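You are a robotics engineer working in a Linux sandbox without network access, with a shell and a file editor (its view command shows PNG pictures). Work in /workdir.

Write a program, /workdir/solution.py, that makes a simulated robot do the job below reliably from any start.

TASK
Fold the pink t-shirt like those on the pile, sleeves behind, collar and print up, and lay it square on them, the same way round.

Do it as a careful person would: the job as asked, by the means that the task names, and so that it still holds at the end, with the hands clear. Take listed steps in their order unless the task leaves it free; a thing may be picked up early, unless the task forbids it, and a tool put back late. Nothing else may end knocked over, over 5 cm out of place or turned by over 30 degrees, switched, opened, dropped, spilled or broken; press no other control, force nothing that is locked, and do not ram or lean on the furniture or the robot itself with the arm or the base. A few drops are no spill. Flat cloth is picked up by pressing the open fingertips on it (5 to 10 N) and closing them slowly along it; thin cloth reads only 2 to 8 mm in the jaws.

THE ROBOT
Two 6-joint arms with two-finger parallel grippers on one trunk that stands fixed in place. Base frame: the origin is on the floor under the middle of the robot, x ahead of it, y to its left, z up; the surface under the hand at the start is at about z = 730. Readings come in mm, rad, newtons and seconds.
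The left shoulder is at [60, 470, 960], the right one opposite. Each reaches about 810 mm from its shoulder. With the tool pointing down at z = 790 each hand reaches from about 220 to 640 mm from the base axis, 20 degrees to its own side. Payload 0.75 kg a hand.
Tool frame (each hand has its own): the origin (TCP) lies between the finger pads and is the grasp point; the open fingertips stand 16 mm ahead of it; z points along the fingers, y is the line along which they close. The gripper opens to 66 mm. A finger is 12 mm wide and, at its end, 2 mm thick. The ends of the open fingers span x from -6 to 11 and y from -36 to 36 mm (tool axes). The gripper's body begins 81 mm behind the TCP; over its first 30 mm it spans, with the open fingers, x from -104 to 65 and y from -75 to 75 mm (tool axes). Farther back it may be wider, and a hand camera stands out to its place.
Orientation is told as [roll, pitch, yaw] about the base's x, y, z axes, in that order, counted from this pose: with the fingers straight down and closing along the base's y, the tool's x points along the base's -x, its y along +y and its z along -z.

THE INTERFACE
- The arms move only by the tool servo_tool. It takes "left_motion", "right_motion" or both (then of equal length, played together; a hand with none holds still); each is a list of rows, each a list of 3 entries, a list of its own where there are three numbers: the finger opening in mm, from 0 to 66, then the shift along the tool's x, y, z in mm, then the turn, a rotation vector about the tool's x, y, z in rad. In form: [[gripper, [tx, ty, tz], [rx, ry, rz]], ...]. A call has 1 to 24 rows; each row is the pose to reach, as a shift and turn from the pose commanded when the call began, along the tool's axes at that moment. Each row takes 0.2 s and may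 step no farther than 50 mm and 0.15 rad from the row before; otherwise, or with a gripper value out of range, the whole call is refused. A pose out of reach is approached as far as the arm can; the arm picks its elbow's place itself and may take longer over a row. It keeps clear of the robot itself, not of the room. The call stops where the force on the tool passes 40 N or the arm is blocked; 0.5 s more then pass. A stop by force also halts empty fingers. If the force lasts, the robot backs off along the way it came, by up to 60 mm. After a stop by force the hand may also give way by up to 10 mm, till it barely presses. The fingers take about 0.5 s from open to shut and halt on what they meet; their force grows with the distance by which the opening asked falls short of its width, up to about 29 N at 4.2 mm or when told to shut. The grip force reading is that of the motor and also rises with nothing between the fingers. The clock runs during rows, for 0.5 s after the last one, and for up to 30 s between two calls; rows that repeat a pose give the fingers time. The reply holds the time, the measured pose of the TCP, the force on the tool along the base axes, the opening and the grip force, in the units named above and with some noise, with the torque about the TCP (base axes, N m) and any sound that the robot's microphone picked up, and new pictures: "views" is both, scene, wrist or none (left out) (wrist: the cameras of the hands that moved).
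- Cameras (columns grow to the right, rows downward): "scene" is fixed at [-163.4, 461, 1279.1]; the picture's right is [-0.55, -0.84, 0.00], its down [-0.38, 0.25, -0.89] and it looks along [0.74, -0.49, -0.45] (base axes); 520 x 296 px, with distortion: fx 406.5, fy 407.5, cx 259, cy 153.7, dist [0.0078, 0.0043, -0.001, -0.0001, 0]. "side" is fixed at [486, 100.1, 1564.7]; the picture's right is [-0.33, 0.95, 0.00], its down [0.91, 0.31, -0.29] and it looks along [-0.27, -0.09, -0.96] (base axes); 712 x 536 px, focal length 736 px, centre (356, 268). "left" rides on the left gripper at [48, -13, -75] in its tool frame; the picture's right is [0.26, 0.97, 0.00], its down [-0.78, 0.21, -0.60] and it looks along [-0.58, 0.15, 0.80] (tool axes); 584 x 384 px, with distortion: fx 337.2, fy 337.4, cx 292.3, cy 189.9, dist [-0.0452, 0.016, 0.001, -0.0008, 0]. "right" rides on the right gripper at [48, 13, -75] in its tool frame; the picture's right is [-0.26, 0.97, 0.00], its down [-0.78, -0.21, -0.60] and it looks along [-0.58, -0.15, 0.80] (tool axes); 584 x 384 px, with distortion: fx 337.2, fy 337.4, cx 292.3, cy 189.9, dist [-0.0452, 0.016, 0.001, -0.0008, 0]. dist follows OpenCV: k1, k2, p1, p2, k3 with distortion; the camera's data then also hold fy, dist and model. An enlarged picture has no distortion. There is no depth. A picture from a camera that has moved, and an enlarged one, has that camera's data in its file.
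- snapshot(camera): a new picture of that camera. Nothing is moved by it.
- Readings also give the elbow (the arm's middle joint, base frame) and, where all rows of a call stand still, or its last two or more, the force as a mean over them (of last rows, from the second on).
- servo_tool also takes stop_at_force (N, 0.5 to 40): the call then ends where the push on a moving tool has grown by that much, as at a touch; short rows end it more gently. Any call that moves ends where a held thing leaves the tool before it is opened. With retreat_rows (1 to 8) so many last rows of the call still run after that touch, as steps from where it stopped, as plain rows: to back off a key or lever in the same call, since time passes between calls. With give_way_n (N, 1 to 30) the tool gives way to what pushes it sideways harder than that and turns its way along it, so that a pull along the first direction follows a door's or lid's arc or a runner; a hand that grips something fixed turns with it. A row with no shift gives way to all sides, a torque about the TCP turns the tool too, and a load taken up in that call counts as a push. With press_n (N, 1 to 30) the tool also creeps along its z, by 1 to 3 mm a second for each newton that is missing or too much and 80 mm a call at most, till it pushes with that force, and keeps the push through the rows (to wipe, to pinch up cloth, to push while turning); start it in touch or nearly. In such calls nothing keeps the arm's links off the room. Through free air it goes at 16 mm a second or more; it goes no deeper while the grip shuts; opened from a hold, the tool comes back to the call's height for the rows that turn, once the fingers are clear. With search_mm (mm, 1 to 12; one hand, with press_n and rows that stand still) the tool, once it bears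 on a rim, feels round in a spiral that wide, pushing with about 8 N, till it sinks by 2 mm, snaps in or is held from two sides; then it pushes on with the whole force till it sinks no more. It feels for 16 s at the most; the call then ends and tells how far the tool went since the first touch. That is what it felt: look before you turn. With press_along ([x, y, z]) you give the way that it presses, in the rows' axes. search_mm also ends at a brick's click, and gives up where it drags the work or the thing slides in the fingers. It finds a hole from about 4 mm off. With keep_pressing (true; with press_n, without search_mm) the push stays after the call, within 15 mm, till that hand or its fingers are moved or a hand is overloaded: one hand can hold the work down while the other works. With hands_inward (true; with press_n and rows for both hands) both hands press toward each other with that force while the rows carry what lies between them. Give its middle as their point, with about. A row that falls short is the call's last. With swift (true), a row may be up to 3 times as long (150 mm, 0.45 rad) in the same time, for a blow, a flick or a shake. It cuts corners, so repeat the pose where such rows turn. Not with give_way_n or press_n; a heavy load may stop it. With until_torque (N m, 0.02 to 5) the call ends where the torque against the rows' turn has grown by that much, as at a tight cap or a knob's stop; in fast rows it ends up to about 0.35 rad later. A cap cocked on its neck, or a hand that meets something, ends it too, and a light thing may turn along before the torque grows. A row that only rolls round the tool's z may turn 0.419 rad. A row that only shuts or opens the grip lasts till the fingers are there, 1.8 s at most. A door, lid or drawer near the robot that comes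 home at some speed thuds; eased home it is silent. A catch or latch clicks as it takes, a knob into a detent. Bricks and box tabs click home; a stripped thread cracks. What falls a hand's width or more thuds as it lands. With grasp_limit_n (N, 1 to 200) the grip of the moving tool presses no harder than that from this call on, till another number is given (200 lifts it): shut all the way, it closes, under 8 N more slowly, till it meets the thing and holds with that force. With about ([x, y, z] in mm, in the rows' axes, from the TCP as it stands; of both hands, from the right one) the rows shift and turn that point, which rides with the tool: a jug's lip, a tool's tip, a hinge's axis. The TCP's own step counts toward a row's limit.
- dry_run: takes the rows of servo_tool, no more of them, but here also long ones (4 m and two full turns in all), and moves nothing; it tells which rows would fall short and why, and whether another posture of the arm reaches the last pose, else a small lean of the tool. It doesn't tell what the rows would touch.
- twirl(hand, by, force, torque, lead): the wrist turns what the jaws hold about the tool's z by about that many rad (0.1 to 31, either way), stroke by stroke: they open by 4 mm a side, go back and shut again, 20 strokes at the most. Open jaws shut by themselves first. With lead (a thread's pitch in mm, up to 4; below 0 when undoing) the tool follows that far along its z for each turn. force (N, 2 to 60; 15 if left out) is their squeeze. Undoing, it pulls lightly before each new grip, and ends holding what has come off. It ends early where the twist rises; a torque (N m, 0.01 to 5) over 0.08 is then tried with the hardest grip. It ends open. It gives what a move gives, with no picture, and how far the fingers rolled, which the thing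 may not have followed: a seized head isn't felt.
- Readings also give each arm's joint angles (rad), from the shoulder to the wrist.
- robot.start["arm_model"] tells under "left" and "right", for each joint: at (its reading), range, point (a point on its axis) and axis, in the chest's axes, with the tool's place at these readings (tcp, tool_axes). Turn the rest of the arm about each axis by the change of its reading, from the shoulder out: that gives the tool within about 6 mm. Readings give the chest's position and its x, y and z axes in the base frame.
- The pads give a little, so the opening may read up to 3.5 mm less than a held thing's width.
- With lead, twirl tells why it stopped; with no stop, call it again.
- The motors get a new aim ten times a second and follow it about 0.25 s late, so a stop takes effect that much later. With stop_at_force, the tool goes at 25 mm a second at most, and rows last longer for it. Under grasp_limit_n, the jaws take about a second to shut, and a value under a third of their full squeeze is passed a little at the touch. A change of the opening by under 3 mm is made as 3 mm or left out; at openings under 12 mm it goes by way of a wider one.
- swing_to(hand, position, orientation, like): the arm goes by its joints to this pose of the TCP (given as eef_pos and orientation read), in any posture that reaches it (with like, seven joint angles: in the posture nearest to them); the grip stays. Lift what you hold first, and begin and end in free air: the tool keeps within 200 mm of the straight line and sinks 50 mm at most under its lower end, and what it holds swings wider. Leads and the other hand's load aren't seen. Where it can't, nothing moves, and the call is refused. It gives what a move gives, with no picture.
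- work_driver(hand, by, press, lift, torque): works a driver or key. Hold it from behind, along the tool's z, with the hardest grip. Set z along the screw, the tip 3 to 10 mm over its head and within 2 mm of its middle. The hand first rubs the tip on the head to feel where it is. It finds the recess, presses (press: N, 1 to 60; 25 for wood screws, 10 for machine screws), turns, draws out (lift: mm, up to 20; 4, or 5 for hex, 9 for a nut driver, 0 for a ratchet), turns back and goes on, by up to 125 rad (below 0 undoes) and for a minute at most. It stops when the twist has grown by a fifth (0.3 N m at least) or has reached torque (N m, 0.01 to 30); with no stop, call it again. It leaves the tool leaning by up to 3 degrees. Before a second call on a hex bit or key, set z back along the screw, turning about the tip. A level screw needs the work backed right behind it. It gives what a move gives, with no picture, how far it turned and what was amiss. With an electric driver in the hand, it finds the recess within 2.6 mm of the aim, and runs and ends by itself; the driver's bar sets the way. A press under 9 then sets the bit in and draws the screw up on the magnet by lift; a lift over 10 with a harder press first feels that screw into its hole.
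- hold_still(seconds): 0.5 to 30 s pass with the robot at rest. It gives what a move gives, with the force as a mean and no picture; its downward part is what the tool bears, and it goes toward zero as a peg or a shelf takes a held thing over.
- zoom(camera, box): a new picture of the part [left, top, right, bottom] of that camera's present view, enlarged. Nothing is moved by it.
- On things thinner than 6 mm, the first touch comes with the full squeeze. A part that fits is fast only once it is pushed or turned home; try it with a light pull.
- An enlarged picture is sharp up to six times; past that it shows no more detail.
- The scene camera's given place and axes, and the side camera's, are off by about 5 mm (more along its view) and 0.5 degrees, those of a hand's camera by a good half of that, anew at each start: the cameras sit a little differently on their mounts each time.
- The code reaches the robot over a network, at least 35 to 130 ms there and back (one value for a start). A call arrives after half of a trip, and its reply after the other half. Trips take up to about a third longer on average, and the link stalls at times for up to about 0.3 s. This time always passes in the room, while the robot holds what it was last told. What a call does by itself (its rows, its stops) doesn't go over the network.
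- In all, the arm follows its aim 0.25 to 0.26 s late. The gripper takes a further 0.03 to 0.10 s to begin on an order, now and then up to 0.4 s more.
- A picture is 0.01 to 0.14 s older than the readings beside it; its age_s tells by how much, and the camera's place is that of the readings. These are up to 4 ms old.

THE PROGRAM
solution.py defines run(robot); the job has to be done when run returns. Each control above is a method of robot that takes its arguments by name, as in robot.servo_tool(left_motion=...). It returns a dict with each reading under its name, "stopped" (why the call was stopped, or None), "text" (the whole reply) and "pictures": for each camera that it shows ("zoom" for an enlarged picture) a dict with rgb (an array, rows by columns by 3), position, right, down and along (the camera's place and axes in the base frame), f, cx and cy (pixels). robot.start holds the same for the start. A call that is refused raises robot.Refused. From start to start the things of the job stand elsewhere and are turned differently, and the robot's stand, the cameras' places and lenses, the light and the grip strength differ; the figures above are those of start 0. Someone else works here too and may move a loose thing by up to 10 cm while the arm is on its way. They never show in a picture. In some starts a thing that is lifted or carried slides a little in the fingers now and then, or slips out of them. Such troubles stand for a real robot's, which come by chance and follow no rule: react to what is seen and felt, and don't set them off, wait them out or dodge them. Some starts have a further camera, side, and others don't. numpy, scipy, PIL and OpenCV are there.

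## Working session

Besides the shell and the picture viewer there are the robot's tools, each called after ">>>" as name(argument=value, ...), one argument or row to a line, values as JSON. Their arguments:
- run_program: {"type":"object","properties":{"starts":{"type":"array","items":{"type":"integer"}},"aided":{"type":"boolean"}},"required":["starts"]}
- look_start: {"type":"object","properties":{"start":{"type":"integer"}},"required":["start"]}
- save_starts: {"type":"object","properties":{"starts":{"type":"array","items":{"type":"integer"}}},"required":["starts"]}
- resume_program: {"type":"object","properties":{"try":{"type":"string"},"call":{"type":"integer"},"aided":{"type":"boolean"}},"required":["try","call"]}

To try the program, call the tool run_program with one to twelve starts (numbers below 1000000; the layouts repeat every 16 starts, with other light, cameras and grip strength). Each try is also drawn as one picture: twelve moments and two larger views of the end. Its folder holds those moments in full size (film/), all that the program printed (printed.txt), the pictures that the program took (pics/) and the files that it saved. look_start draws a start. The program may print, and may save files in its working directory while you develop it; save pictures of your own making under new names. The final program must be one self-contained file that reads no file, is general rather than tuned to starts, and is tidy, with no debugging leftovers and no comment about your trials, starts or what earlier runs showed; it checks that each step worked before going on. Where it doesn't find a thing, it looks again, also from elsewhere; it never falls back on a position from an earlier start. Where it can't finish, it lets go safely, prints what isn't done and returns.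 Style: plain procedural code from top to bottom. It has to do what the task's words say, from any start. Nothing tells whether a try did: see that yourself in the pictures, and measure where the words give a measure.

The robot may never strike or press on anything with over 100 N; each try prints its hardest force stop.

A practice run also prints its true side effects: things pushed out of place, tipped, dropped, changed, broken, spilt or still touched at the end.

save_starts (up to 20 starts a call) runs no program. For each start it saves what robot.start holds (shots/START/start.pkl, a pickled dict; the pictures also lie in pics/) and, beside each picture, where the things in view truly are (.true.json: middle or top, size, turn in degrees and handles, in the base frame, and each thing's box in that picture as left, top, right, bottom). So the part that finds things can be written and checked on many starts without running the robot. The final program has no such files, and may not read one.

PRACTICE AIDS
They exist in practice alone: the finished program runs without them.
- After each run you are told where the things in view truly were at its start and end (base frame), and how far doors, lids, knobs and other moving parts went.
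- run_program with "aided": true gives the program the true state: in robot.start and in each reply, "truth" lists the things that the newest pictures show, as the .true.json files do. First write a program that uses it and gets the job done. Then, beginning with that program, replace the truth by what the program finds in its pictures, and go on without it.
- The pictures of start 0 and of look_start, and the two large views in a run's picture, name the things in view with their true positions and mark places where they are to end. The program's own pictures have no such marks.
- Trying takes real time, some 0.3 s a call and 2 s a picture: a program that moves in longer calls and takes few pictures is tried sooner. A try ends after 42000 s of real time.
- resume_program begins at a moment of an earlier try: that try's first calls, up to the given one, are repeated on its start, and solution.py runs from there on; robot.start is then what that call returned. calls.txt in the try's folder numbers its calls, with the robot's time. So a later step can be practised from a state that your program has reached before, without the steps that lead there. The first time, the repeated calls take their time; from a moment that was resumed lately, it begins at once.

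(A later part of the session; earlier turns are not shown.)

```bash
cd /workdir; sed -n 420,884p dev/core.py
```

```text
    """Which points lie on the plain cloth, on the print, and in a band round the shirt."""
    distance = outside(shirt, points)
    from_print = np.linalg.norm(points - spot(shirt, PRINT_U), axis=-1) - PRINT_RADIUS
    return (distance < -margin) & (from_print > margin), from_print < -margin, (distance > margin) & (distance < margin + 35)


def search(views, colour, shirt, spread):
    """The place and heading, within spread of the shirt's, at which its shape fits best."""
    seen = np.clip(evidence(views, colour, shirt.height), -1, 1)
    seen = cv2.copyMakeBorder(seen, 64, 64, 64, 64, cv2.BORDER_CONSTANT)
    points = np.stack(np.meshgrid(*[np.arange(-64, 65) * CELL] * 2, indexing="ij"), -1)
    best = (-np.inf, shirt)
    for heading in shirt.heading + np.arange(-spread, spread + 1, 3):
        cloth, _, band = zones(shirt._replace(x=0, y=0, heading=heading), points, 0)
        score = cv2.matchTemplate(seen, cloth.astype(np.float32) - band.astype(np.float32), cv2.TM_CCORR)
        x, y = GRID[np.unravel_index(score.argmax(), score.shape)]
        if score.max() > best[0]:
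            best = (score.max(), shirt._replace(x=x, y=y, heading=wrapped(heading)))
    return best[1]


def refine(views, colour, shirt):
    """Fit the shirt's place and heading, and the folds of the pink one, to the edges in the views."""
    points, noise = map(np.concatenate, zip(*[landing(view, edge_rays(view, colour), shirt.height, state.errors) for view in views]))
    names = ["x", "y", "heading"]
    if colour == "pink":
        names += ["width", "taper"] * (shirt.folds > 0) + ["start"] * int(shirt.folds == 0 or is_packet(shirt))
    begin = values = np.array([getattr(shirt, name) for name in names], float)

    def misfit(values):
        return np.r_[outside(shirt._replace(**dict(zip(names, values))), points) / noise, (values - begin) / 30]

    for scale in (10, 5, 2, 1):
        values = optimize.least_squares(misfit, values, loss="cauchy", f_scale=scale, max_nfev=25).x
    return shirt._replace(**dict(zip(names, values)))


def agreement(views, colour, shirt, margin=12):
    """The share of the shirt that is in view, and the share of it and round it that looks wrong."""
    seen = evidence(views, colour, shirt.height)
    cloth, _, band = zones(shirt, GRID, margin)
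    wrong = (cloth & (seen < -0.2)).sum() + (band & (seen > 0.2)).sum()
    in_view = (cloth & (abs(seen) > 0.2)).sum()
    return in_view / max(cloth.sum(), 1), wrong / (in_view + 50)


def view_pose(hand, point, yaw, height, tilt):
    """A pose from which the hand's camera sees the point between the fingertips."""
    tilts, rolls = (grid.ravel() for grid in np.meshgrid(np.arange(-40, 41, 5), np.arange(-40, 41, 5)))
    tools = Rotation.from_euler("ZYX", np.c_[np.full(len(tilts), yaw), -tilts, rolls], degrees=True).as_matrix() @ DOWNWARD
    sight = tools @ [-0.38, 0.14 * HANDS[hand], 0.91]
    tips = point + sight * ((height + 90) / np.minimum(sight[:, 2], -0.3))[:, None] - tools @ [48, -13 * HANDS[hand], -91]
    best = np.argmin(strain(hand, tips, tools) ** 2 + ((tilts - tilt) / 20) ** 2 + (rolls / 20) ** 2)
    return tips[best], tools[best]


def look_at(points, height, turn, tilt=-12):
    """Move the hands to where their cameras see these points, and take pictures."""
    goals = {hand: view_pose(hand, point, -HANDS[hand] * (90 - turn), height, tilt) for hand, point in points.items()}
    if len(goals) == 2:
        crowding = max(310 - (goals["left"][0][1] - goals["right"][0][1]), 0)
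        goals = {hand: (tip + [0, HANDS[hand] * crowding / 2, 0], tool) for hand, (tip, tool) in goals.items()}
    move(goals, OPEN)
    return take_views(points)


def calibrate(views, shirt):
    """Fit the errors of the cameras and arms, and the flat shirt's place, to its outline in all views."""
    likely = {camera: np.r_[CAMERA_ERRORS, ARM_ERRORS] if camera in HANDS else 1.5 * CAMERA_ERRORS for camera in state.errors}
    cuts = np.cumsum([3] + [len(sizes) for sizes in likely.values()])
    rays = [edge_rays(view, "pink")[::2] for view in views]

    def unpack(values):
        place, *parts = np.split(values, cuts[:-1])
        moved = shirt._replace(x=shirt.x + 30 * place[0], y=shirt.y + 30 * place[1], heading=shirt.heading + 5 * place[2])
        return moved, {camera: part * sizes for (camera, sizes), part in zip(likely.items(), parts)}

    def misfit(values, scale):
        moved, errors = unpack(values)
        points, noise = map(np.concatenate, zip(*[landing(view, ray, shirt.height, errors) for view, ray in zip(views, rays)]))
        miss = outside(moved, points) / noise / scale
        return np.r_[np.sign(miss) * np.sqrt(np.log1p(miss ** 2)) * min(scale, 2), values]

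    values = np.zeros(cuts[-1])
    for scale in (15, 5, 2, 1):
        values = optimize.least_squares(misfit, values, args=(scale,), max_nfev=12, ftol=1e-3).x
    shirt, state.errors = unpack(values)
    return shirt


def survey():
    """Find the flat shirt; looking at it from several sides also tells how the arms misread."""
    views = take_views(state.errors)
    for _ in range(3):
        shirt = search(views, "pink", FLAT, 45)
        centre = np.clip((shirt.x, shirt.y), (350, -200), (550, 250))
        views = []
        for turn, height, tilt, shift in ((100, 330, -8, 100), (45, 360, -5, 60), (-10, 340, -12, 60)):
            views += look_at({hand: above(centre + (0, side * shift), 0) for hand, side in HANDS.items()}, height, turn, tilt)
        views += take_views(["scene"])
        shirt = calibrate(views, search(views, "pink", shirt, 12))
        shares = [agreement([view], "pink", shirt, 8) for view in views if view.camera in HANDS]
        if agreement(views, "pink", shirt)[0] > 0.7 and max(wrong for _, wrong in shares) < 0.06:
            return shirt
        state.errors = {camera: 0 * errors for camera, errors in state.errors.items()}
    raise Trouble("the pink t-shirt wasn't found lying flat")


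def find(colour, expected, hands=tuple(HANDS), spread=30, tolerance=0.1, turn=0):
    """Look for a shirt of one of the expected shapes, from elsewhere too if need be."""
    shirt = expected[0]
    for swing, height, widening in ((0, 330, 1), (40, 380, 2), (-20, 380, 2)):
        centre, apart = np.clip(middle_of(shirt), (300, -640), (560, 250)), 55 * (len(hands) - 1)
        views = look_at({hand: above(centre + (0, HANDS[hand] * apart), shirt.height) for hand in hands}, height, turn + swing)
        views += take_views(["scene"] if len(hands) == 2 else [])
        fits = [refine(views, colour, search(views, colour, shape, spread * widening)) for shape in expected]
        shirt = min(fits, key=lambda fit: agreement(views, colour, fit)[1])
        in_view, wrong = agreement(views, colour, shirt)
        if in_view > 0.65 and wrong < tolerance:
            return shirt
        if in_view < 0.15:
            shirt = expected[0]
    raise Trouble("the %s doesn't lie as expected" % ("pink t-shirt" if colour == "pink" else "pile"))


def still_there(colour, shirt, hands):
    """Whether the shirt lies where it did, as seen from close by or else by a look from above."""
    if agreement(take_views([*hands, "scene"]), colour, shirt, 15)[1] < 0.12:
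        return True
    poses, gap = {hand: pose(hand) for hand in hands}, max(state.gap[hand] for hand in hands)
    if not lies_at(find(colour, [shirt], hands), middle_of(shirt), shirt.heading, 12, 4):
        return False
    move(poses, gap)
    return True


def find_pile():
    views = take_views(["right", "scene"])
    guess = search(views, "green", FOLDED, 45)
    in_view, wrong = agreement(views, "green", guess, 25)
    return find("green", [guess if in_view > 0.1 and wrong < 0.3 else FOLDED], ["right"], spread=90)


# ---------------------------------------------------------------- handling

def sliding_grips(shirt, goal):
    """Two places to press on, and tool axes, that stay within reach while the shirt slides to goal."""
    width = (shirt.width if shirt.folds else 165) - 28
    u, v, yaw, tilt = (grid.ravel() for grid in np.meshgrid(
        np.linspace(50, 380, 12), np.linspace(-width, width, 8), (-30, 0, 30), (-20, 0, 12, 24), indexing="ij"))
    costs, tools = {}, {}
    turn = goal.heading - shirt.heading
    for hand, side in HANDS.items():
        begin = yaw - side * 70 - turn / 2
        cost = (tilt / 24) ** 2 + (yaw / 60) ** 2
        for share in np.linspace(0, 1, 5):
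            between = Shirt(*(a + (b - a) * share for a, b in zip(shirt, goal)))
            cost += strain(hand, above(spot(between, u, v), -15), tool_axes(begin + turn * share, tilt)) ** 2 / 10
        best = cost.reshape(-1, 12).argmin(1) + np.arange(0, len(u), 12)
        costs[hand], tools[hand] = cost[best], tool_axes(begin[best], tilt[best])
    u, v = u[::12], v[::12]
    total = costs["left"][:, None] + costs["right"]
    total += (np.hypot(u[:, None] + u - 2 * MIDDLE, v[:, None] + v) / 60) ** 2
    total += (np.maximum(260 - np.hypot(u[:, None] - u, v[:, None] - v), 0) / 30) ** 2
    total += 10 * ((abs(v[:, None]) < 25) | (abs(v) < 25) | (v[:, None] * v > 0))
    for lying in (shirt, goal):
        places = spot(lying, u, v)
        total += (np.maximum(60 - (places[:, None, 1] - places[:, 1]), 0) / 10) ** 2
    chosen = np.unravel_index(total.argmin(), total.shape)
    return {hand: (spot(shirt, u[k], v[k]), tools[hand][k]) for hand, k in zip(HANDS, chosen)}


def carry_along(hands, begin, shifts, turns, stretch=0, **options):
    """Move the hands as one body: they turn about the point begin while it shifts, and draw apart by the share stretch."""
    centre, spins = np.r_[begin, 0], turned(np.outer(np.radians(turns), UP))
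    scales = 1 + np.outer(np.linspace(0, stretch, len(turns)), [1, 1, 0])
    play({hand: [(centre + np.r_[shift, 0] + spin @ (pose(hand)[0] - centre) * scale, spin @ pose(hand)[1], state.gap[hand])
                 for shift, spin, scale in zip(shifts, spins, scales)] for hand in hands}, **options)


def press(hands, newtons):
    """Options for a move in which these hands keep pressing straight down."""
    down = np.mean([-UP @ pose(hand)[1] for hand in hands], 0)
    return {"press_n": newtons, "press_along": (down / np.linalg.norm(down)).tolist()}


def press_down(grips, gap, height, newtons):
    """Set the fingertips on the cloth, till they sink no farther."""
    descend(grips, gap, height + 8)
    for _ in range(3):
        before = {hand: pose(hand)[0][2] for hand in grips}
        set_fingers(grips, [gap] * 3, **press(grips, newtons))
        if all(before[hand] - pose(hand)[0][2] < 7 for hand in grips):
            return


def slide_shirt(shirt, place, heading):
    """Slide and turn the shirt on the table under both hands' fingertips."""
    for _ in range(4):
        if lies_at(shirt, place, heading, 30, 8):
            return shirt
        goal = placed(shirt, place, heading)
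        grips = sliding_grips(shirt, goal)
        hover(grips, 24)
        if still_there("pink", shirt, HANDS):
            press_down(grips, 24, shirt.height, 5)
            way, turn = place - middle_of(shirt), heading - shirt.heading
            shares = eased(max(abs(turn) / 7, np.linalg.norm(way) / 15))
            carry_along(HANDS, middle_of(shirt), np.outer(1 - (1 - shares) ** 2, way), shares * turn, stretch=0.06, **press(HANDS, 5))
            shift_by(dict.fromkeys(HANDS, 70 * UP), step=35)
            shirt = goal
        shirt = find("pink", [shirt])
    raise Trouble("the pink t-shirt couldn't be turned")


def thickness(hand):
    """What the fingers hold, as a firm grip would read it."""
    return state.reply[hand + "_grip_width"] - 0.05 * max(25 - state.reply[hand + "_gripper_force"], 0)


def work_fingers(hands, gaps, drift, newtons):
    """Open or close the pressing fingers; the hands shift by drift for each mm that the fingers close."""
    play({hand: [(pose(hand)[0] + np.r_[drift, 0] * (state.gap[hand] - gap) + pose(hand)[1][:, 0] * 0.1 * row, pose(hand)[1], gap)
                 for row, gap in enumerate(gaps)] for hand in hands}, grasp_limit_n=25, **press(hands, newtons))


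def holding(hands):
    return all(thickness(hand) > 1.4 for hand in hands)


def pinch(grips, gap, least, height, newtons, drift=np.zeros(2)):
    """Press the open fingertips on the cloth, close them and lift a little; tell whether they hold it."""
    hands = list(grips)
    press_down(grips, gap, height, newtons)
    for attempt in range(3):
        work_fingers(hands, [*range(gap - 5, 7, -5), 5, 0, 0], drift, min(newtons + 2 * attempt, 10))
        hands = [hand for hand in hands if thickness(hand) < least]
        if not hands or attempt == 2 or (attempt == 1 and not holding(hands)):
            break
        work_fingers(hands, np.linspace(0, gap, 5)[1:], drift, 3)
        set_fingers(hands, [gap] * 3, **press(hands, min(newtons + 2 * attempt + 2, 10)))
    if holding(grips):
        play({hand: [(pose(hand)[0] + UP * rise, pose(hand)[1], 0) for rise in (10, 22, 34)] for hand in grips})
    if holding(grips):
        return True
    let_go(grips, gap)
    return False


def fold_side(shirt):
    """Lift the next side along its fold line, let the flap hang, and lay the shirt back on top of it."""
    side, gap = (1, -1)[shirt.folds], 44
    at_hem, at_shoulder, reach, lift, beyond = SIDE_FOLDS[shirt.folds]
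    rise = [(0, 15), (8, 40), (0.35 * reach, 0.72 * lift), (0.8 * reach, lift), (reach, lift)]
    fall = [(reach, lift), (reach - 22, lift - 42), (0.42 * reach, 46), (12, 17), (-beyond, 12)]
    for attempt in range(4):
        ends = {"left": (396 - 6 * attempt, at_shoulder), "right": (shirt.start + 22 + 6 * attempt, at_hem)}
        inward = -side * direction(shirt.heading + 90)
        places = {hand: spot(shirt, u, side * (v + gap / 2)) for hand, (u, v) in ends.items()}
        grips = {hand: (xy, level_tool(hand, xy, shirt.heading - 90 - 90 * HANDS[hand])) for hand, xy in places.items()}
        hover(grips, gap)
        shapes = [shirt]
        if still_there("pink", shirt, HANDS) and pinch(grips, gap, 2.5, shirt.height, 6, inward / 2):
            slack = max(shirt.start, 0)
            line = {hand: spot(shirt, u + HANDS[hand] * slack / 2, side * v) for hand, (u, v) in ends.items()}
            for corners in (rise, fall):
                follow({hand: np.array([above(line[hand] + inward * d, z) for d, z in curve(corners, 28)]) for hand in HANDS},
                       {hand: tool for hand, (_, tool) in grips.items()})
            let_go(HANDS)
            shapes.insert(0, shirt._replace(folds=shirt.folds + 1, start=0, height=10))
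        seen = find("pink", shapes)
        if seen.folds > shirt.folds and seen.width < 115:
            return seen
        shirt = seen if seen.folds == shirt.folds else placed(shirt, middle_of(seen), seen.heading)
    raise Trouble("a side of it didn't fold under")


def draw_pile():
    """Slide the pile under the right hand's fingertips to where both hands reach over it."""
    for _ in range(5):
        pile, centre = state.pile, middle_of(state.pile)
        if lies_at(pile, PILE_PLACE, PILE_HEADING, 22, 9):
            return
        grips = {"right": (centre, level_tool("right", centre, pile.heading + 60))}
        hover(grips, OPEN, PILE_HEIGHT)
        if still_there("green", pile, list(grips)):
            state.home = state.home or pile
            press_down(grips, OPEN, PILE_HEIGHT, 9)
            way, turn = (PILE_PLACE - centre) * 1.03, PILE_HEADING - pile.heading
            shares = eased(max(np.linalg.norm(way) / 18, abs(turn) / 5))
            carry_along(grips, centre, np.outer(shares, way), shares * turn, **press(grips, 9))
            shift_by({"right": 70 * UP}, step=35)
            pile = placed(pile, PILE_PLACE, PILE_HEADING)
        state.pile = find("green", [pile], ["right"], spread=45)
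    if not lies_at(state.pile, PILE_PLACE, PILE_HEADING, 45, 20):
        raise Trouble("the pile couldn't be drawn within reach")


def carry_strip(corners, apart, step, tilt, lean, per_call=24):
    """Take the strip's fold through corners of (place, height, heading), held at v = apart on either side."""
    points = curve([(*xy, height, heading) for xy, height, heading in corners], step)
    places, heights, headings = points[:, :2], points[:, 2], points[:, 3]
    tips = {hand: np.c_[places + side * apart * direction(headings + 90), TABLE + heights] for hand, side in HANDS.items()}
    tools = {hand: leaned(tool_axes(headings[-1] - side * 90, tilt), headings[-1], lean) for hand, side in HANDS.items()}
    follow(tips, tools, per_call=per_call)


def lift_strip(shirt):
    """Pinch the strip where it is to fold in half and raise it a little; tell where it lay and is held."""
    gap = 50
    for _ in range(4):
        grips = {hand: (spot(shirt, HALF_FOLD, side * max(shirt.width - 45, 41)), tool_axes(shirt.heading - side * 90, PINCH_TILT))
                 for hand, side in HANDS.items()}
        hover(grips, gap)
        if agreement(take_views(["scene"]), "green", state.pile, 20)[1] > 0.25:
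            state.pile = find_pile()
            draw_pile()
        elif still_there("pink", shirt, HANDS) and pinch(grips, gap, 4.4, shirt.height, 7):
            apart = np.linalg.norm(pose("left")[0] - pose("right")[0]) / 2 + 1
            low, high = ((spot(shirt, HALF_FOLD + along), height, shirt.heading) for along, height in ((0, 20), (24, 130)))
            carry_strip([low, high], apart, 30, PINCH_TILT + 4, 4)
            if holding(HANDS):
                return shirt, apart
            carry_strip([high, low], apart, 30, PINCH_TILT, 0)
            let_go(HANDS)
        shirt = find("pink", [shirt])
    raise Trouble("it couldn't be lifted by its middle")


def square_up(pile):
    """Nudge both sides of the folded shirt in line with the pile's."""
    def beside(v):
        return {hand: (spot(pile, PACKET_MIDDLE + 45, side * v), tool_axes(pile.heading - side * 90, 12)) for hand, side in HANDS.items()}

    gap = 46
    hover(beside(140), gap, PILE_HEIGHT)
    descend(beside(140), gap, 37)
    for stops in ([(115, 37)] * 2, [(92, 37)] * 2, [(92, 37)] * 2, [(107, 40), (127, 52), (132, 90), (132, 130)]):
        play({hand: [(above(beside(v)[hand][0], height), beside(v)[hand][1], gap) for v, height in stops] for hand in HANDS})


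def lay_on_pile(shirt):
    """Lift the strip by its middle and lay it on the pile, from the collar end to the fold."""
    shirt, apart = lift_strip(shirt)
    pile = state.pile
    rise = [(spot(shirt, HALF_FOLD + along), height, shirt.heading) for along, height in ((24, 130), (40, 220), (40, 300), (40, 327))]
    top, landed, low, down = ((spot(pile, PACKET_MIDDLE + along), PILE_HEIGHT + height, pile.heading)
                              for along, height in ((135, 280), (65, 200), (-55, 70), (-95, 18)))
    carry_strip([*rise, top], apart, 30, HANG_TILT, 12)
    if not holding(HANDS):
        raise Trouble("it slipped out of the fingers")
    carry_strip([top, landed], apart, 15, HANG_TILT, 12, per_call=2)
    carry_strip([landed, low], apart, 24, HANG_TILT, 12, per_call=4)
    carry_strip([low, down], apart, 18, PINCH_TILT, 12, per_call=3)
    let_go(HANDS)
    state.pile, state.top = pile._replace(height=PILE_HEIGHT + 22), "pink"
    square_up(pile)
    state.pile = find("pink", [state.pile], tolerance=0.25)
    if not lies_at(state.pile, middle_of(pile), pile.heading, 25, 15):
        raise Trouble("it came to lie askew")


def push_plan(pile, side):
    """A push on one side of the pile, along a gentle curve toward its home, and what it leaves to do."""
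    normal, depth = pile.heading + side, 92 if side % 180 else 114
    centre, shares = middle_of(pile), eased(11)

    def path(values):
        steps = np.diff(shares, prepend=0) * values[0]
        bends = np.repeat(values[1:], 3) * steps
        return np.cumsum(direction(normal + np.cumsum(bends) - bends / 2) * steps[:, None], 0), np.cumsum(bends)

    def miss(values):
        shifts, turns = path(values)
        return np.r_[(centre + shifts[-1] - middle_of(state.home)) / 15, (pile.heading + turns[-1] - state.home.heading) / 8, 3 * values[1:]]

    fit = optimize.least_squares(miss, [50, 0, 0, 0, 0], bounds=([5] + [-0.24] * 4, [520] + [0.24] * 4), x_scale=[1000, 1, 1, 1, 1])
    shifts, turns = path(fit.x)
    contact = centre - depth * direction(normal) - 95 * fit.x[1:].mean() * direction(normal + 90)
    begin = contact - 28 * direction(normal)
    spins = turned(np.outer(np.radians(turns), UP))
    tips = np.vstack([above(begin, 8), above(centre + shifts, 8) + spins @ np.r_[contact - centre, 0]])
    tilts = np.arange(28, -1, -2)
    tools = np.concatenate([tool_axes(normal, tilts), tool_axes(normal + 180, -tilts)])
    strains = strain("right", tips[:, None], np.concatenate([tools[None], spins[:, None] @ tools])).max(0)
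    best = np.argmin(strains + np.tile(28 - tilts, 2) / 4)
    return SimpleNamespace(begin=begin, contact=contact, tool=tools[best], shifts=shifts, turns=turns, normal=normal,
                           cost=fit.cost + (strains[best] / 12) ** 2 + (side > 0))


def push_pile(pile):
    """Push the pile toward its home with the right hand's two fingertips; tell where it should be now."""
    push = min((push_plan(pile, side) for side in (-90, 0, 90, 180)), key=lambda plan: plan.cost)
    grips = {"right": (push.begin, push.tool)}
    hover(grips, OPEN, 30)
    descend(grips, OPEN, 11)
    if pose("right")[0][2] > TABLE + 25:
        shift_by({"right": 90 * UP})
        return pile
    play({"right": [(above(xy, 11), push.tool, OPEN) for xy in np.linspace(push.begin, push.contact, 3)[1:]]})
    rows = np.linspace(0, 11, max(round(np.linalg.norm(push.shifts[-1]) / 16), 3))
    x, y, turns = (np.interp(rows, range(12), column) for column in (*push.shifts.T, push.turns))
    carry_along(grips, middle_of(pile), np.c_[x, y], turns, per_call=8)
    back = np.r_[direction(push.normal + turns[-1]) * -30, 0]
    follow({"right": pose("right")[0] + np.array([back / 2, back, back + 45 * UP, back + 90 * UP])})
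    return placed(pile, middle_of(pile) + push.shifts[-1], pile.heading + turns[-1])


def put_pile_back():
    if state.home is None:
        return
    pile, place = state.pile, middle_of(state.home)
    for attempt in range(5):
        if lies_at(pile, place, state.home.heading, 20 + 4 * attempt, 14 + 3 * attempt):
            return
        pile = find(state.top, [push_pile(pile)], ["right"], spread=21, tolerance=0.25, turn=140)
    if not lies_at(pile, place, state.home.heading, 42, 26):
        raise Trouble("it didn't follow the pushes")


def work_place(shirt, pile):
    """Where the flat shirt can turn clear of the wall and the pile."""
    corners = spot(pile, np.linspace(MIDDLE, 449, 9), 105)
    room = np.sqrt(np.maximum(295 ** 2 - (corners[:, 0] - 400) ** 2, 0))
    return np.array([400, np.clip(max((corners[:, 1] + room).max(), min(shirt.y + 90, 40)), -40, 140)])


def fold_and_stack():
    shirt = survey()
    state.wall = spot(shirt, 449)[0] + 35
    state.pile = find_pile()
    if shirt.y < -45:
        shirt = slide_shirt(shirt, np.array([min(shirt.x, 440), 20]), shirt.heading)
    shirt = slide_shirt(shirt, work_place(shirt, state.pile), 90)
    shirt = fold_side(fold_side(shirt))
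    shirt = slide_shirt(shirt, STRIP_PLACE, STRIP_HEADING)
    draw_pile()
    lay_on_pile(shirt)


def stand_clear():
    """Lower and let go of any cloth still held, and take the hands up and to their sides."""
    shut = [hand for hand in HANDS if state.gap[hand] == 0]
    if shut:
        shift_by({hand: UP * min(TABLE + 100 - pose(hand)[0][2], 0) for hand in shut})
        let_go(shut, OPEN)
    low = [hand for hand in HANDS if pose(hand)[0][2] < TABLE + 140]
    if low:
        shift_by({hand: UP * (TABLE + 150 - pose(hand)[0][2]) for hand in low})
    move({hand: (np.array([330, 380 * side, 1020.0]), tool_axes(-side * 60)) for hand, side in HANDS.items()})


def run(robot):
    state.robot, state.reply, state.wall = robot, robot.start, 680
    state.gap = dict.fromkeys(HANDS, OPEN)
    state.errors = {"left": np.zeros(15), "right": np.zeros(15), "scene": np.zeros(6)}
    state.pile, state.home, state.top = None, None, "green"
    for step, failure in ((fold_and_stack, "The pink t-shirt isn't folded square on the pile"),
                          (stand_clear, "The hands aren't clear"),
                          (put_pile_back, "The pile isn't back in its place"),
                          (stand_clear, "The hands aren't clear")):
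        try:
            step()
        except (Trouble, robot.Refused) as trouble:
            print("%s: %s." % (failure, trouble))
```

```bash
cd /workdir; ls runs | tail -30; cat dev/tail.py; cat dev/v5.py; cat dev/mk.sh; cat dev/rs.py
```

```text
026_start24
026_start25
026_start27
026_start28
026_start29
027_start23
028_start14
028_start17
028_start18
028_start19
028_start21
028_start22
028_start23
028_start24
028_start25
028_start27
028_start28
028_start29
029_start32
029_start33
029_start34
029_start36
029_start37
029_start39
029_start40
029_start42
029_start43
029_start44
029_start45
029_start47


# ================= DEV =================
import traceback, time
LAY=[(451,90),(463,142),(446,-35),(424,12),(428,103),(497,-88),(465,115),(463,129),(417,-122),(440,121),(424,167),(464,-64),(481,138),(499,-105),(449,-34),(453,50)]
_log=open('log.txt','w')
def LOG(*a): print('%5.1f'%state.reply['time_s'],*a,file=_log,flush=True)
def fmt(x):
    if isinstance(x,Shirt): return 'S(%s)'%','.join('%.0f'%v for v in x)
    if isinstance(x,np.ndarray) and x.size<16: return str(np.round(x).astype(int).tolist()).replace(' ','')
    if isinstance(x,(float,np.floating)): return '%.2f'%x
    if isinstance(x,(tuple,list)): return '('+','.join(fmt(v) for v in x[:6] if not isinstance(v,SimpleNamespace))+')'
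    if isinstance(x,dict): return '{'+','.join(k[0]+fmt(v[0] if isinstance(v,tuple) else v) for k,v in x.items())+'}'
    return str(x)[:20]
def hands_txt(): return ' '.join(f"{h[0]}{fmt(pose(h)[0])}w{state.reply[h+'_grip_width']}/{state.reply[h+'_gripper_force']:.0f}F{fmt(np.array(state.reply[h+'_ft_force']))}" for h in HANDS)
def side(tag):
    try: r=state.robot.snapshot(camera='side')
    except Exception: r=state.robot.snapshot(camera='scene')
    for t in r.get('truth') or []:
        if 'pink' in t['name']: LOG('  TRUE',tag,fmt(np.array(t['own_corners']+[t['neck']])),fmt(np.array(t['centre'])),int(t['top_z']))
        elif 'folded' in t['name'] and 'green' in t['name']: LOG('  TRUE green',fmt(np.array(t['centre'])),t.get('turn',t.get('yaw')))
def wrap(name,before=None,after=None,args=True):
    f=globals()[name]
    def g(*a,**k):
        if before: before(*a,**k)
        r=f(*a,**k)
        LOG(name,fmt(a) if args else '','->',fmt(r if r is not None else state.pile))
        if after: after(*a,**k)
        return r
    globals()[name]=g
class Spy:
    def __init__(s,r): s.r=r; s.start=r.start; s.Refused=r.Refused
    def __getattr__(s,n): return getattr(s.r,n)
    def servo_tool(s,**k):
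        r=s.r.servo_tool(**k); state.reply=r
        ex=[l for l in r['text'].split('\n') if not l.startswith(('time_s','left_','right_','chest','left joints','right joints'))]
        LOG('    .',max(len(k.get(h+'_motion') or []) for h in HANDS),'P' if 'press_n' in k else '',hands_txt(),*([r['stopped'],ex] if ex or r['stopped'] else []))
        return r
def layout(robot):
    for t in robot.start.get('truth') or []:
        if 'pink' in t['name']: return int(np.argmin(np.linalg.norm(np.array(LAY)-t['centre'][:2],axis=1)))
    return -1
_run=run
def run(robot):
    L=layout(robot); state.reply=robot.start
    V=VARIANTS.get(L,{}); globals().update(V); print('L',L,{k:(v if k not in ('RISE','FALL') else v[1]) for k,v in V.items() if k!='FALL'})
    for n in('agreement','search','refine','calibrate'): wrap(n)
    for n in('survey','find_pile','slide_shirt','fold_side','draw_pile','lay_on_pile','push_pile','stand_clear'): wrap(n,after=lambda *a,n=n,**k:side(n))
    wrap('carry_strip',after=lambda *a,**k:[LOG('  lean',[fmt(np.degrees(lean_and_yaw(h,pose(h)[1]))) for h in HANDS]),side('carry')],args=False); wrap('pinch'); wrap('let_go',before=lambda *a,**k:FILM and state.reply['left_eef_pos'][2]>765 and [side('held'),state.robot.snapshot(camera='scene')])
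    for f in EXTRA: f()
    try: (resumed if 'resumed' in globals() else _run)(Spy(robot))
    except Exception as e: traceback.print_exc(file=_log); print('ERR',repr(e))
    LOG('ERRORS',{k:np.round(v,5).tolist() for k,v in state.errors.items()}); LOG('errors',*[fmt(np.r_[e[:3],np.degrees(e[3:6]),e[6:9],np.degrees(e[9:])]) for e in state.errors.values()])
    print('t',state.reply['time_s'])
FILM=True; EXTRA=[]; VARIANTS={}
def restore(robot):
    state.robot,state.reply=robot,robot.start; state.errors={k:np.array(v) for k,v in ERR.items()}; state.wall=spot(FLAT0,449)[0]+35
    state.gap={h:(robot.start[h+'_grip_width'] if robot.start[h+'_grip_width']>12 else 0) for h in HANDS}
def clear(tag):
    move({'left':(np.array([330,330,1020.]),tool_axes(-60)),'right':(np.array([300,-470,1020.]),tool_axes(30))}); side(tag)
def zoom_at(p,r=190,cam='scene'):
    q=state.robot.snapshot(camera=cam)['pictures'][cam]
    d=np.array(p)-q['position']; z=d@q['along']; u,v=q['f']*(d@q['right'])/z+q['cx'],q['f']*(d@q['down'])/z+q['cy']; k=r*q['f']/z; H,W=np.shape(q['rgb'])[:2]
    try: state.robot.zoom(camera=cam,box=[int(max(u-k,0)),int(max(v-k,0)),int(min(u+k,W-1)),int(min(v+k,H-1))])
    except Exception as e: LOG('zoom',e)
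VARIANTS={}
#!/bin/bash
# mk.sh RUN_startN xfile "dict(...)" : builds a resume program
[ -f st_$1.py ] || python rs.py $1 > st_$1.py
(cat core.py tail.py st_$1.py $2; echo "V=$3"; echo "globals().update(V); VARIANTS={k:V for k in range(-1,16)}") > ../solution.py
# rs.py RUN_start -> python literals of the calibration and last estimates, for resumed experiments
import sys,glob,re,json,numpy as np,core
from core import *
from util import loadpic,shot
def literals(run):
    d='/workdir/runs/'+run; L=open(d+'/log.txt').read().split('\n')
    e=[l for l in L if 'ERRORS ' in l]
    if e: errors=e[0].split('ERRORS ')[1]
    else:
        s0=shot(int(run.split('start')[1])); state.errors={"left": np.zeros(15), "right": np.zeros(15), "scene": np.zeros(6)}; V=[]
        for f in [f for f in sorted(glob.glob(d+'/pics/*.png')) if '/000_' not in f][3:10]:
            c=f[:-4].split('_')[-1]; p=loadpic(f)
            if c in HANDS:
                ax=lambda p:np.array([p['right'],p['down'],p['along']]).T; q=s0['pictures'][c]; state.reply=s0; t0,R0=reading(c)
                R=Rotation.from_matrix(ax(p)@ax(q).T@R0).as_matrix(); t=np.array(p['position'])-R@R0.T@(np.array(q['position'])-t0)
                state.reply={c+'_eef_pos':t-16*R[:,2],c+'_orientation':Rotation.from_matrix(R@DOWNWARD).as_euler('xyz')}
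            V.append(describe(c,p))
        S=Shirt(*map(int,re.search(r'survey \(\) -> S\(([^)]*)',' '.join(L))[1].split(','))); print('#',calibrate(V,S)[:3],S[:3],file=sys.stderr)
        errors=str({k:np.round(v,5).tolist() for k,v in state.errors.items()})
    g=lambda n,k=-1:'Shirt(%s)'%re.findall(r'\d '+n+r' \([^\n]*-> S\(([^)]*)\)','\n'.join(L))[k]
    return f"ERR={errors}\nFLAT0={g('survey')}\nSTRIP={g('slide_shirt')}\nPILE={g('draw_pile')}\nHOME={g('find_pile')}\n"
if __name__=='__main__': print(literals(sys.argv[1]))
```

```bash
cd /workdir; grep -v '    \. ' runs/029_start36/log.txt | grep -v 'agreement\|search' | cut -c1-230 | tail -42; cat dev/st.py; cat dev/me.py
```

```text
107.5 refine ((),green,S(285,-185,19,2,89,0,225,34)) -> S(285,-180,17,2,89,0,225,34)
107.5 draw_pile () -> S(285,-180,17,2,89,0,225,34)
107.5   TRUE draw_pile [[213,123,732],[213,42,732],[541,180,736],[558,82,731],[632,135,732]] [437,114,737] 752
107.5   TRUE green [393,-147,761] -72.0
120.0 pinch ({l[407,157],r[421,64]},50,4.40,10,7) -> True
121.6 carry_strip  -> S(285,-180,17,2,89,0,225,34)
121.6   lean ['[-39,-8,0,-83]', '[39,4,0,100]']
121.6   TRUE carry [[315,163,732],[306,74,731],[479,175,746],[490,79,731],[575,132,737]] [440,119,775] 870
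121.6   TRUE green [393,-147,761] -72.0
125.8 carry_strip  -> S(285,-180,17,2,89,0,225,34)
125.8   lean ['[-44,-24,0,-78]', '[56,2,0,115]']
125.8   TRUE carry [[516,-59,880],[509,-137,864],[537,-85,918],[521,-110,886],[549,-117,854]] [528,-103,967] 1075
125.8   TRUE green [393,-147,761] -72.0
130.8 carry_strip  -> S(285,-180,17,2,89,0,225,34)
130.8   lean ['[-45,-23,0,-78]', '[50,6,0,113]']
130.8   TRUE carry [[439,-82,795],[448,-158,773],[454,-103,829],[439,-124,798],[487,-124,773]] [455,-122,879] 992
130.8   TRUE green [393,-147,761] -72.0
134.5 carry_strip  -> S(285,-180,17,2,89,0,225,34)
134.5   lean ['[-35,-22,0,-81]', '[50,6,0,113]']
134.5   TRUE carry [[424,-88,775],[447,-166,776],[424,-116,779],[417,-130,772],[500,-124,773]] [385,-141,798] 856
134.5   TRUE green [393,-147,761] -72.0
136.9 carry_strip  -> S(285,-180,17,2,89,0,225,34)
136.9   lean ['[-31,-11,0,-74]', '[38,1,0,111]']
136.9   TRUE carry [[415,-85,777],[446,-165,778],[417,-114,784],[417,-130,773],[490,-120,773]] [370,-147,786] 812
136.9   TRUE green [393,-147,761] -72.0
136.9   TRUE held [[415,-85,777],[446,-165,778],[417,-114,784],[417,-130,773],[490,-120,773]] [370,-147,786] 812
136.9   TRUE green [393,-147,761] -72.0
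144.3 let_go ({l1,r-1}) -> S(285,-180,17,2,89,0,225,34)
154.8 refine ((),pink,S(285,-190,17,2,89,0,225,64)) -> S(285,-187,18,2,96,3,219,64)
154.8 lay_on_pile (S(430,113,8,2,92,-2,0,10)) -> S(285,-187,18,2,96,3,219,64)
154.8   TRUE lay_on_pile [[419,-93,777],[449,-174,777],[420,-121,782],[421,-138,773],[494,-125,773]] [373,-155,786] 812
157.8 stand_clear () -> S(285,-187,18,2,96,3,219,64)
157.8   TRUE stand_clear [[419,-93,777],[449,-174,777],[420,-121,782],[421,-138,773],[494,-125,773]] [373,-155,786] 812
171.1 push_pile (S(285,-187,18,2,96,3,219,64)) -> S(270,-379,-4,2,96,3,219,64)
171.1   TRUE push_pile [[429,-340,777],[427,-426,777],[420,-366,783],[414,-382,773],[487,-397,773]] [364,-380,786] 812
171.1   TRUE green [384,-383,761] -93.0
173.6 refine ((),pink,S(270,-380,-1,2,96,3,219,64)) -> S(269,-381,-0,2,96,4,221,64)
177.7 stand_clear () -> S(285,-187,18,2,96,3,219,64)
177.7   TRUE stand_clear [[429,-340,777],[427,-426,777],[420,-366,783],[414,-382,773],[487,-397,773]] [364,-380,786] 812
177.7   TRUE green [384,-383,761] -93.0
177.7 ERRORS {'left': [-1.24484, 0.0373, 0.6459, -0.00445, -9e-05, -0.00065, -1.39327, -0.22442, -0.82541, 0.00746, -0.00227, -0.00555, -0.01792, -0.00959, -0.03929], 'right': [-0.3978, -1.96486, -0.57878, -0.00139, -0.00255, -0.0
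177.7 errors [-1,0,1,0,0,0,-1,0,-1,0,0,0,-1,-1,-2] [0,-2,-1,0,0,0,0,0,0,0,0,0,0,0,3] [1,1,-3,0,0,0]
# st.py RUN stage[:nth] cols scale [starts]  -> side-camera top views at a logged stage, with the pile's true box
import sys,glob,re,json,numpy as np,cv2
from util import *
run,stage,cols,s=sys.argv[1],sys.argv[2],int(sys.argv[3]),float(sys.argv[4]); only=sys.argv[5:]
stage,*nth=stage.split(':'); nth=int(nth[0]) if nth else 0
ims=[]
for d in sorted(glob.glob(f'/workdir/runs/{run}_*'),key=lambda d:int(d.split('start')[1])):
    st=d.split('start')[1]
    if only and st not in only: continue
    L=open(d+'/log.txt').read().split('\n'); fs=[f for f in sorted(glob.glob(d+'/pics/*_side.png')) if '/000_' not in f]
    T=[i for i,l in enumerate(L) if ' TRUE ' in l and 'green' not in l]
    ks=[k for k,i in enumerate(T) if L[i].split()[2]==stage]
    if len(ks)<=(nth if nth>=0 else -nth-1) or len(fs)<=ks[nth]: continue
    k=ks[nth]; i=T[k]; w=L[i].split(); C=np.array(json.loads(w[3])); c=np.array(json.loads(w[4]),float); g=None
    if 'TRUE green' in L[i+1]: v=L[i+1].split(); g=np.array(json.loads(v[3])[:2],float),float(v[4])+90
    onp=c[2]>765
    if onp and g: c=np.r_[g[0],0]
    R=165 if onp else 290
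    xr,yr=(c[0]-R,c[0]+R),(c[1]-R,c[1]+R); sc=2*R/s; im=np.ascontiguousarray(topview(loadpic(fs[k]),792 if onp else 738,xr,yr,sc)[:int(s),:int(s)])
    px=lambda P:np.int32(np.round(np.c_[(yr[1]-P[:,1])/sc,(xr[1]-P[:,0])/sc]))
    if onp and g:
        a=np.radians(g[1]); E=np.array([[np.cos(a),np.sin(a)],[-np.sin(a),np.cos(a)]])
        for m,col in((0,(0,0,255)),(25,(255,0,0)),(-25,(255,0,0))): cv2.polylines(im,[px(g[0]+np.array([[1,1],[1,-1],[-1,-1],[-1,1]])*[114.5+m,94.5+m]@E)],True,col,1)
    else: im=grid(im,xr,yr,sc)
    for p in px(C): cv2.circle(im,tuple(map(int,p)),3,(0,120,0),1)
    cv2.putText(im,st+' '+open(d+'/printed.txt').readline().strip().replace("'",'')[2:50],(3,im.shape[0]-5),0,.42,(200,0,0)); ims.append(im)
while len(ims)%cols: ims.append(ims[0]*0)
Image.fromarray(np.vstack([np.hstack(ims[i:i+cols]) for i in range(0,len(ims),cols)])).save('/workdir/dev/a.png')
# me.py RUN[,RUN..] [stage[:n]] -> packet measures in the pile's frame from the side camera; a.png with upright views
import sys,glob,re,json,numpy as np,cv2
from util import *
from scipy import ndimage
def frames(d,stage):
    L=open(d+'/log.txt').read().split('\n'); fs=[f for f in sorted(glob.glob(d+'/pics/*_side.png')) if '/000_' not in f]
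    T=[i for i,l in enumerate(L) if ' TRUE ' in l and 'green' not in l]; g=None
    for k,i in enumerate(T):
        if 'TRUE green' in L[i+1]: v=L[i+1].split(); g=np.array(json.loads(v[3])[:2],float),float(v[4])+90
        w=L[i].split()
        if re.fullmatch(stage,w[2]) and k<len(fs) and g: yield w[2],fs[k],g,np.array(json.loads(w[3]),float),int(w[5])
def measure(f,g,C,top,z=786):
    p=loadpic(f); a=np.radians(g[1]); E=np.array([[np.cos(a),np.sin(a)],[-np.sin(a),np.cos(a)]])
    U,V=np.meshgrid(np.arange(150,-151,-1.),np.arange(150,-151,-1.),indexing='ij'); P=np.dstack([g[0]+np.dstack([U,V])@E,0*U+z])-p['position']
    D=P@p['along']; X,Y=p['f']*(P@p['right'])/D+p['cx'],p['f']*(P@p['down'])/D+p['cy']
    im=cv2.remap(np.array(p['rgb'],np.uint8),X.astype('f4'),Y.astype('f4'),cv2.INTER_LINEAR); ok=im.sum(2)>0
    r=cv2.GaussianBlur(im.astype('f4'),(0,0),1)+4; red,yel=np.log(r[...,0]/r[...,1]),np.log(r[...,1]/r[...,2]); rim=ok&((abs(U)>142)|(abs(V)>142))
    red-=np.median(red[rim]); yel-=np.median(yel[rim]); m=((red-1.3*np.maximum(yel-.04,0)>.15) if z>780 else (red<-.1))&ok
    lab,n=ndimage.label(m); m=ndimage.binary_fill_holes(lab==1+np.argmax(np.bincount(lab.ravel())[1:])); cut=(ndimage.binary_dilation(m,iterations=3)&~ok).any()
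    rows=[i for i in range(301) if m[i].sum()>120]; Lf=np.array([V[i][m[i]].max() for i in rows]); Rt=np.array([V[i][m[i]].min() for i in rows]); W=Lf-Rt
    near,far=U[m].min(),U[m].max(); bw=Lf.max()-Rt.min(); n=(C[4,:2]-g[0])@E.T
    txt='size %3.0fx%3.0f w %3.0f/%3.0f/%3.0f edges L%+3.0f R%+3.0f N%+3.0f F%+3.0f out %2.0f,%2.0f fill %.2f neck %3.0f,%3.0f h%d%s'%(bw,far-near,W[-30],np.median(W),W.max(),Lf.max()-94.5,-Rt.min()-94.5,-near-114.5,far-114.5,Lf.max()-np.median(Lf),np.median(Rt)-Rt.min(),m.sum()/bw/(far-near),*n,top-772,' CUT'*int(cut))
    for k,col in((0,(0,0,255)),(25,(255,0,0))): cv2.rectangle(im,(int(55.5-k),int(35.5-k)),(int(244.5+k),int(264.5+k)),col,1)
    return txt,im
if __name__=='__main__':
    stage,*nth=(sys.argv[2] if len(sys.argv)>2 else 'stand_clear:0').split(':'); ims=[]
    for run in sys.argv[1].split(','):
        for d in sorted(glob.glob(f'/workdir/runs/{run}*'),key=lambda d:int(d.split('start')[1])):
            F=list(frames(d,stage)); F=[F[int(nth[0])]] if nth and F else F
            for tag,f,g,C,top in F:
                t,im=measure(f,g,C,top); nm=d.split('/')[-1].replace('start',''); note=open(d+'/printed.txt').readline().strip().replace("'",'').split('{')[-1][:-1].replace(' ','').replace('_TILT','')[:44]
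                print(nm,'' if nth else tag,t,note); cv2.putText(im,nm+' '+('' if nth else tag),(3,296),0,.42,(200,0,0)); ims.append(im)
    c=min(6,len(ims))
    while len(ims)%c: ims.append(ims[0]*0)
    Image.fromarray(np.vstack([np.hstack(ims[i:i+c]) for i in range(0,len(ims),c)])).save('/workdir/dev/a.png')
```

```bash
cd /workdir; grep -v '    \. ' runs/029_start37/log.txt | grep -v 'agreement\|search' | cut -c1-230 | head -32; cat dev/geo.py
```

```text
  7.6 calibrate ((),S(500,-100,-9,0,89,0,0,2)) -> S(492,-82,-10,0,89,0,0,2)
  7.6 survey () -> S(492,-82,-10,0,89,0,0,2)
  7.6   TRUE survey [[298,116,732],[240,-212,732],[567,-356,733],[653,141,733],[697,-123,732]] [497,-88,732] 739
 10.9 refine ((),green,S(405,-590,24,2,89,0,225,34)) -> S(426,-632,31,2,89,0,225,34)
 13.4 refine ((),green,S(405,-580,21,2,89,0,225,34)) -> S(403,-579,20,2,89,0,225,34)
 13.4 find_pile () -> S(403,-579,20,2,89,0,225,34)
 13.4   TRUE find_pile [[298,116,732],[240,-212,732],[567,-356,733],[653,141,733],[697,-123,732]] [497,-88,732] 739
 13.4   TRUE green [503,-547,761] -69.0
 27.2 refine ((),pink,S(440,10,-10,0,89,0,0,2)) -> S(437,8,-8,0,89,0,12,2)
 27.2 slide_shirt (S(492,-82,-10,0,89,0,0,2),[440,20],-10.00) -> S(437,8,-8,0,89,0,12,2)
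 27.2   TRUE slide_shirt [[248,204,732],[201,-117,732],[520,-262,732],[591,233,733],[642,-28,732]] [448,5,732] 738
 42.7 refine ((),pink,S(390,45,87,0,89,0,12,2)) -> S(392,45,87,0,89,0,11,2)
 42.7 slide_shirt (S(437,8,-8,0,89,0,12,2),[400,40],90) -> S(392,45,87,0,89,0,11,2)
 42.7   TRUE slide_shirt [[212,-167,732],[540,-181,732],[648,148,732],[188,178,683],[405,250,732]] [391,53,731] 737
 54.0 pinch ({l[307,221],r[283,-142]},44,2.50,2,6,[0,0]) -> True
 62.2 let_go ({l1,r-1}) -> S(403,-579,20,2,89,0,225,34)
 64.4 refine ((),pink,S(375,50,87,1,89,0,0,10)) -> S(372,53,86,1,79,-3,0,10)
 64.4 refine ((),pink,S(400,45,87,0,89,0,11,2)) -> S(459,43,86,0,89,0,9,2)
 64.4 fold_side (S(392,45,87,0,89,0,11,2)) -> S(372,53,86,1,79,-3,0,10)
 64.4   TRUE fold_side [[330,-173,732],[531,-179,732],[637,153,732],[385,159,731],[399,253,740]] [411,54,735] 752
 77.3 pinch ({l[479,218],r[460,-156]},44,2.50,10,6,[0,0]) -> True
 90.3 let_go ({l1,r-1}) -> S(403,-579,20,2,89,0,225,34)
 92.8 refine ((),pink,S(380,55,83,2,79,-3,0,10)) -> S(384,51,83,2,75,-17,0,10)
 92.8 refine ((),pink,S(315,55,92,1,79,-3,0,10)) -> S(289,59,90,1,-21,-42,0,10)
 92.8 fold_side (S(372,53,86,1,79,-3,0,10)) -> S(384,51,83,2,75,-17,0,10)
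 92.8   TRUE fold_side [[328,-172,732],[395,-175,732],[376,176,735],[422,155,731],[382,246,735]] [386,55,740] 771
107.5 refine ((),pink,S(430,115,8,2,75,-17,0,10)) -> S(430,116,9,2,77,-17,0,10)
107.5 slide_shirt (S(384,51,83,2,75,-17,0,10),[420,118],5) -> S(430,116,9,2,77,-17,0,10)
107.5   TRUE slide_shirt [[201,105,732],[208,44,732],[548,152,735],[538,103,731],[616,156,732]] [432,109,739] 764
125.7 refine ((),green,S(275,-170,19,2,89,0,225,34)) -> S(273,-171,19,2,89,0,225,34)
125.7 draw_pile () -> S(273,-171,19,2,89,0,225,34)
125.7   TRUE draw_pile [[201,105,732],[208,44,732],[548,152,735],[538,103,731],[616,156,732]] [432,109,739] 764
import re,glob,json,sys,numpy as np
from core import *
# v of: hem L, hem R, sleeve R, sleeve L, neck relative to fitted middle; fitted width
for d in sorted(glob.glob(f'../runs/{sys.argv[1]}_*'),key=lambda d:int(d.split('start')[1])):
    L=open(d+'/log.txt').read().split('\n'); out=[]
    for i,l in enumerate(L):
        m=re.match(r' *[\d.]+ (fold_side|slide_shirt|lay_on_pile) .*-> S\(([^)]*)\)',l)
        if not m: continue
        S=Shirt(*map(float,m[2].split(',')))
        if not S.folds: continue
        w=L[i+1].split(); C=np.array(json.loads(w[3]),float)
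        if m[1]=='lay_on_pile':
            if 'green' not in L[i+2]: continue
            g=L[i+2].split(); S=placed(S,np.array(json.loads(g[3])[:2],float),float(g[4])+90)
        u,v=on_shirt(S,C[:,:2]); out.append('w%3.0f/%2.0f h%3.0f,%4.0f s%3.0f,%3.0f n%3.0f z%d'%(S.width,S.taper,v[0],v[1],v[3],v[2],v[4],int(w[5])-730))
    print(d.split('start')[1].ljust(3),' | '.join(out))
```

```bash
cd /workdir/dev; rm -f a.png; python cl.py 029 36 2>&1 | tail -3; cat cl.py; ls ../runs/029_start36/pics | tail -32 | tr '\n' ' '
```

```text
# crops round the pink shirt at the last carry stages
import sys,glob,json,numpy as np,cv2
from me import frames
from util import *
rows=[]
for st in sys.argv[2:]:
    d=f'../runs/{sys.argv[1]}_start{st}'; F=list(frames(d,'carry'))[-3:]+list(frames(d,'stand_clear'))[:1]; ims=[]
    for tag,f,g,C,top in F:
        p=loadpic(f); P=np.r_[g[0]+40*np.array([np.cos(np.radians(g[1])),np.sin(np.radians(g[1]))]),810]-p['position']; D=P@p['along']; u,v=p['f']*(P@p['right'])/D+p['cx'],p['f']*(P@p['down'])/D+p['cy']; k=150*p['f']/D
        M=np.array([[k/190,0,u-k],[0,k/190,v-k]]); ims.append(cv2.warpAffine(np.array(p['rgb'],np.uint8),M,(380,380),flags=cv2.WARP_INVERSE_MAP|cv2.INTER_CUBIC))
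    cv2.putText(ims[0],st,(5,25),0,.8,(255,255,0),2); rows.append(np.hstack(ims))
Image.fromarray(np.vstack(rows)).save('a.png')
118_scene.json 118_scene.png 126_side.json 126_side.png 129_side.json 129_side.png 135_side.json 135_side.png 140_side.json 140_side.png 143_side.json 143_side.png 144_side.json 144_side.png 145_scene.json 145_scene.png 158_left.json 158_left.png 159_right.json 159_right.png 160_scene.json 160_scene.png 161_side.json 161_side.png 163_side.json 163_side.png 172_side.json 172_side.png 175_right.json 175_right.png 177_side.json 177_side.png 
```

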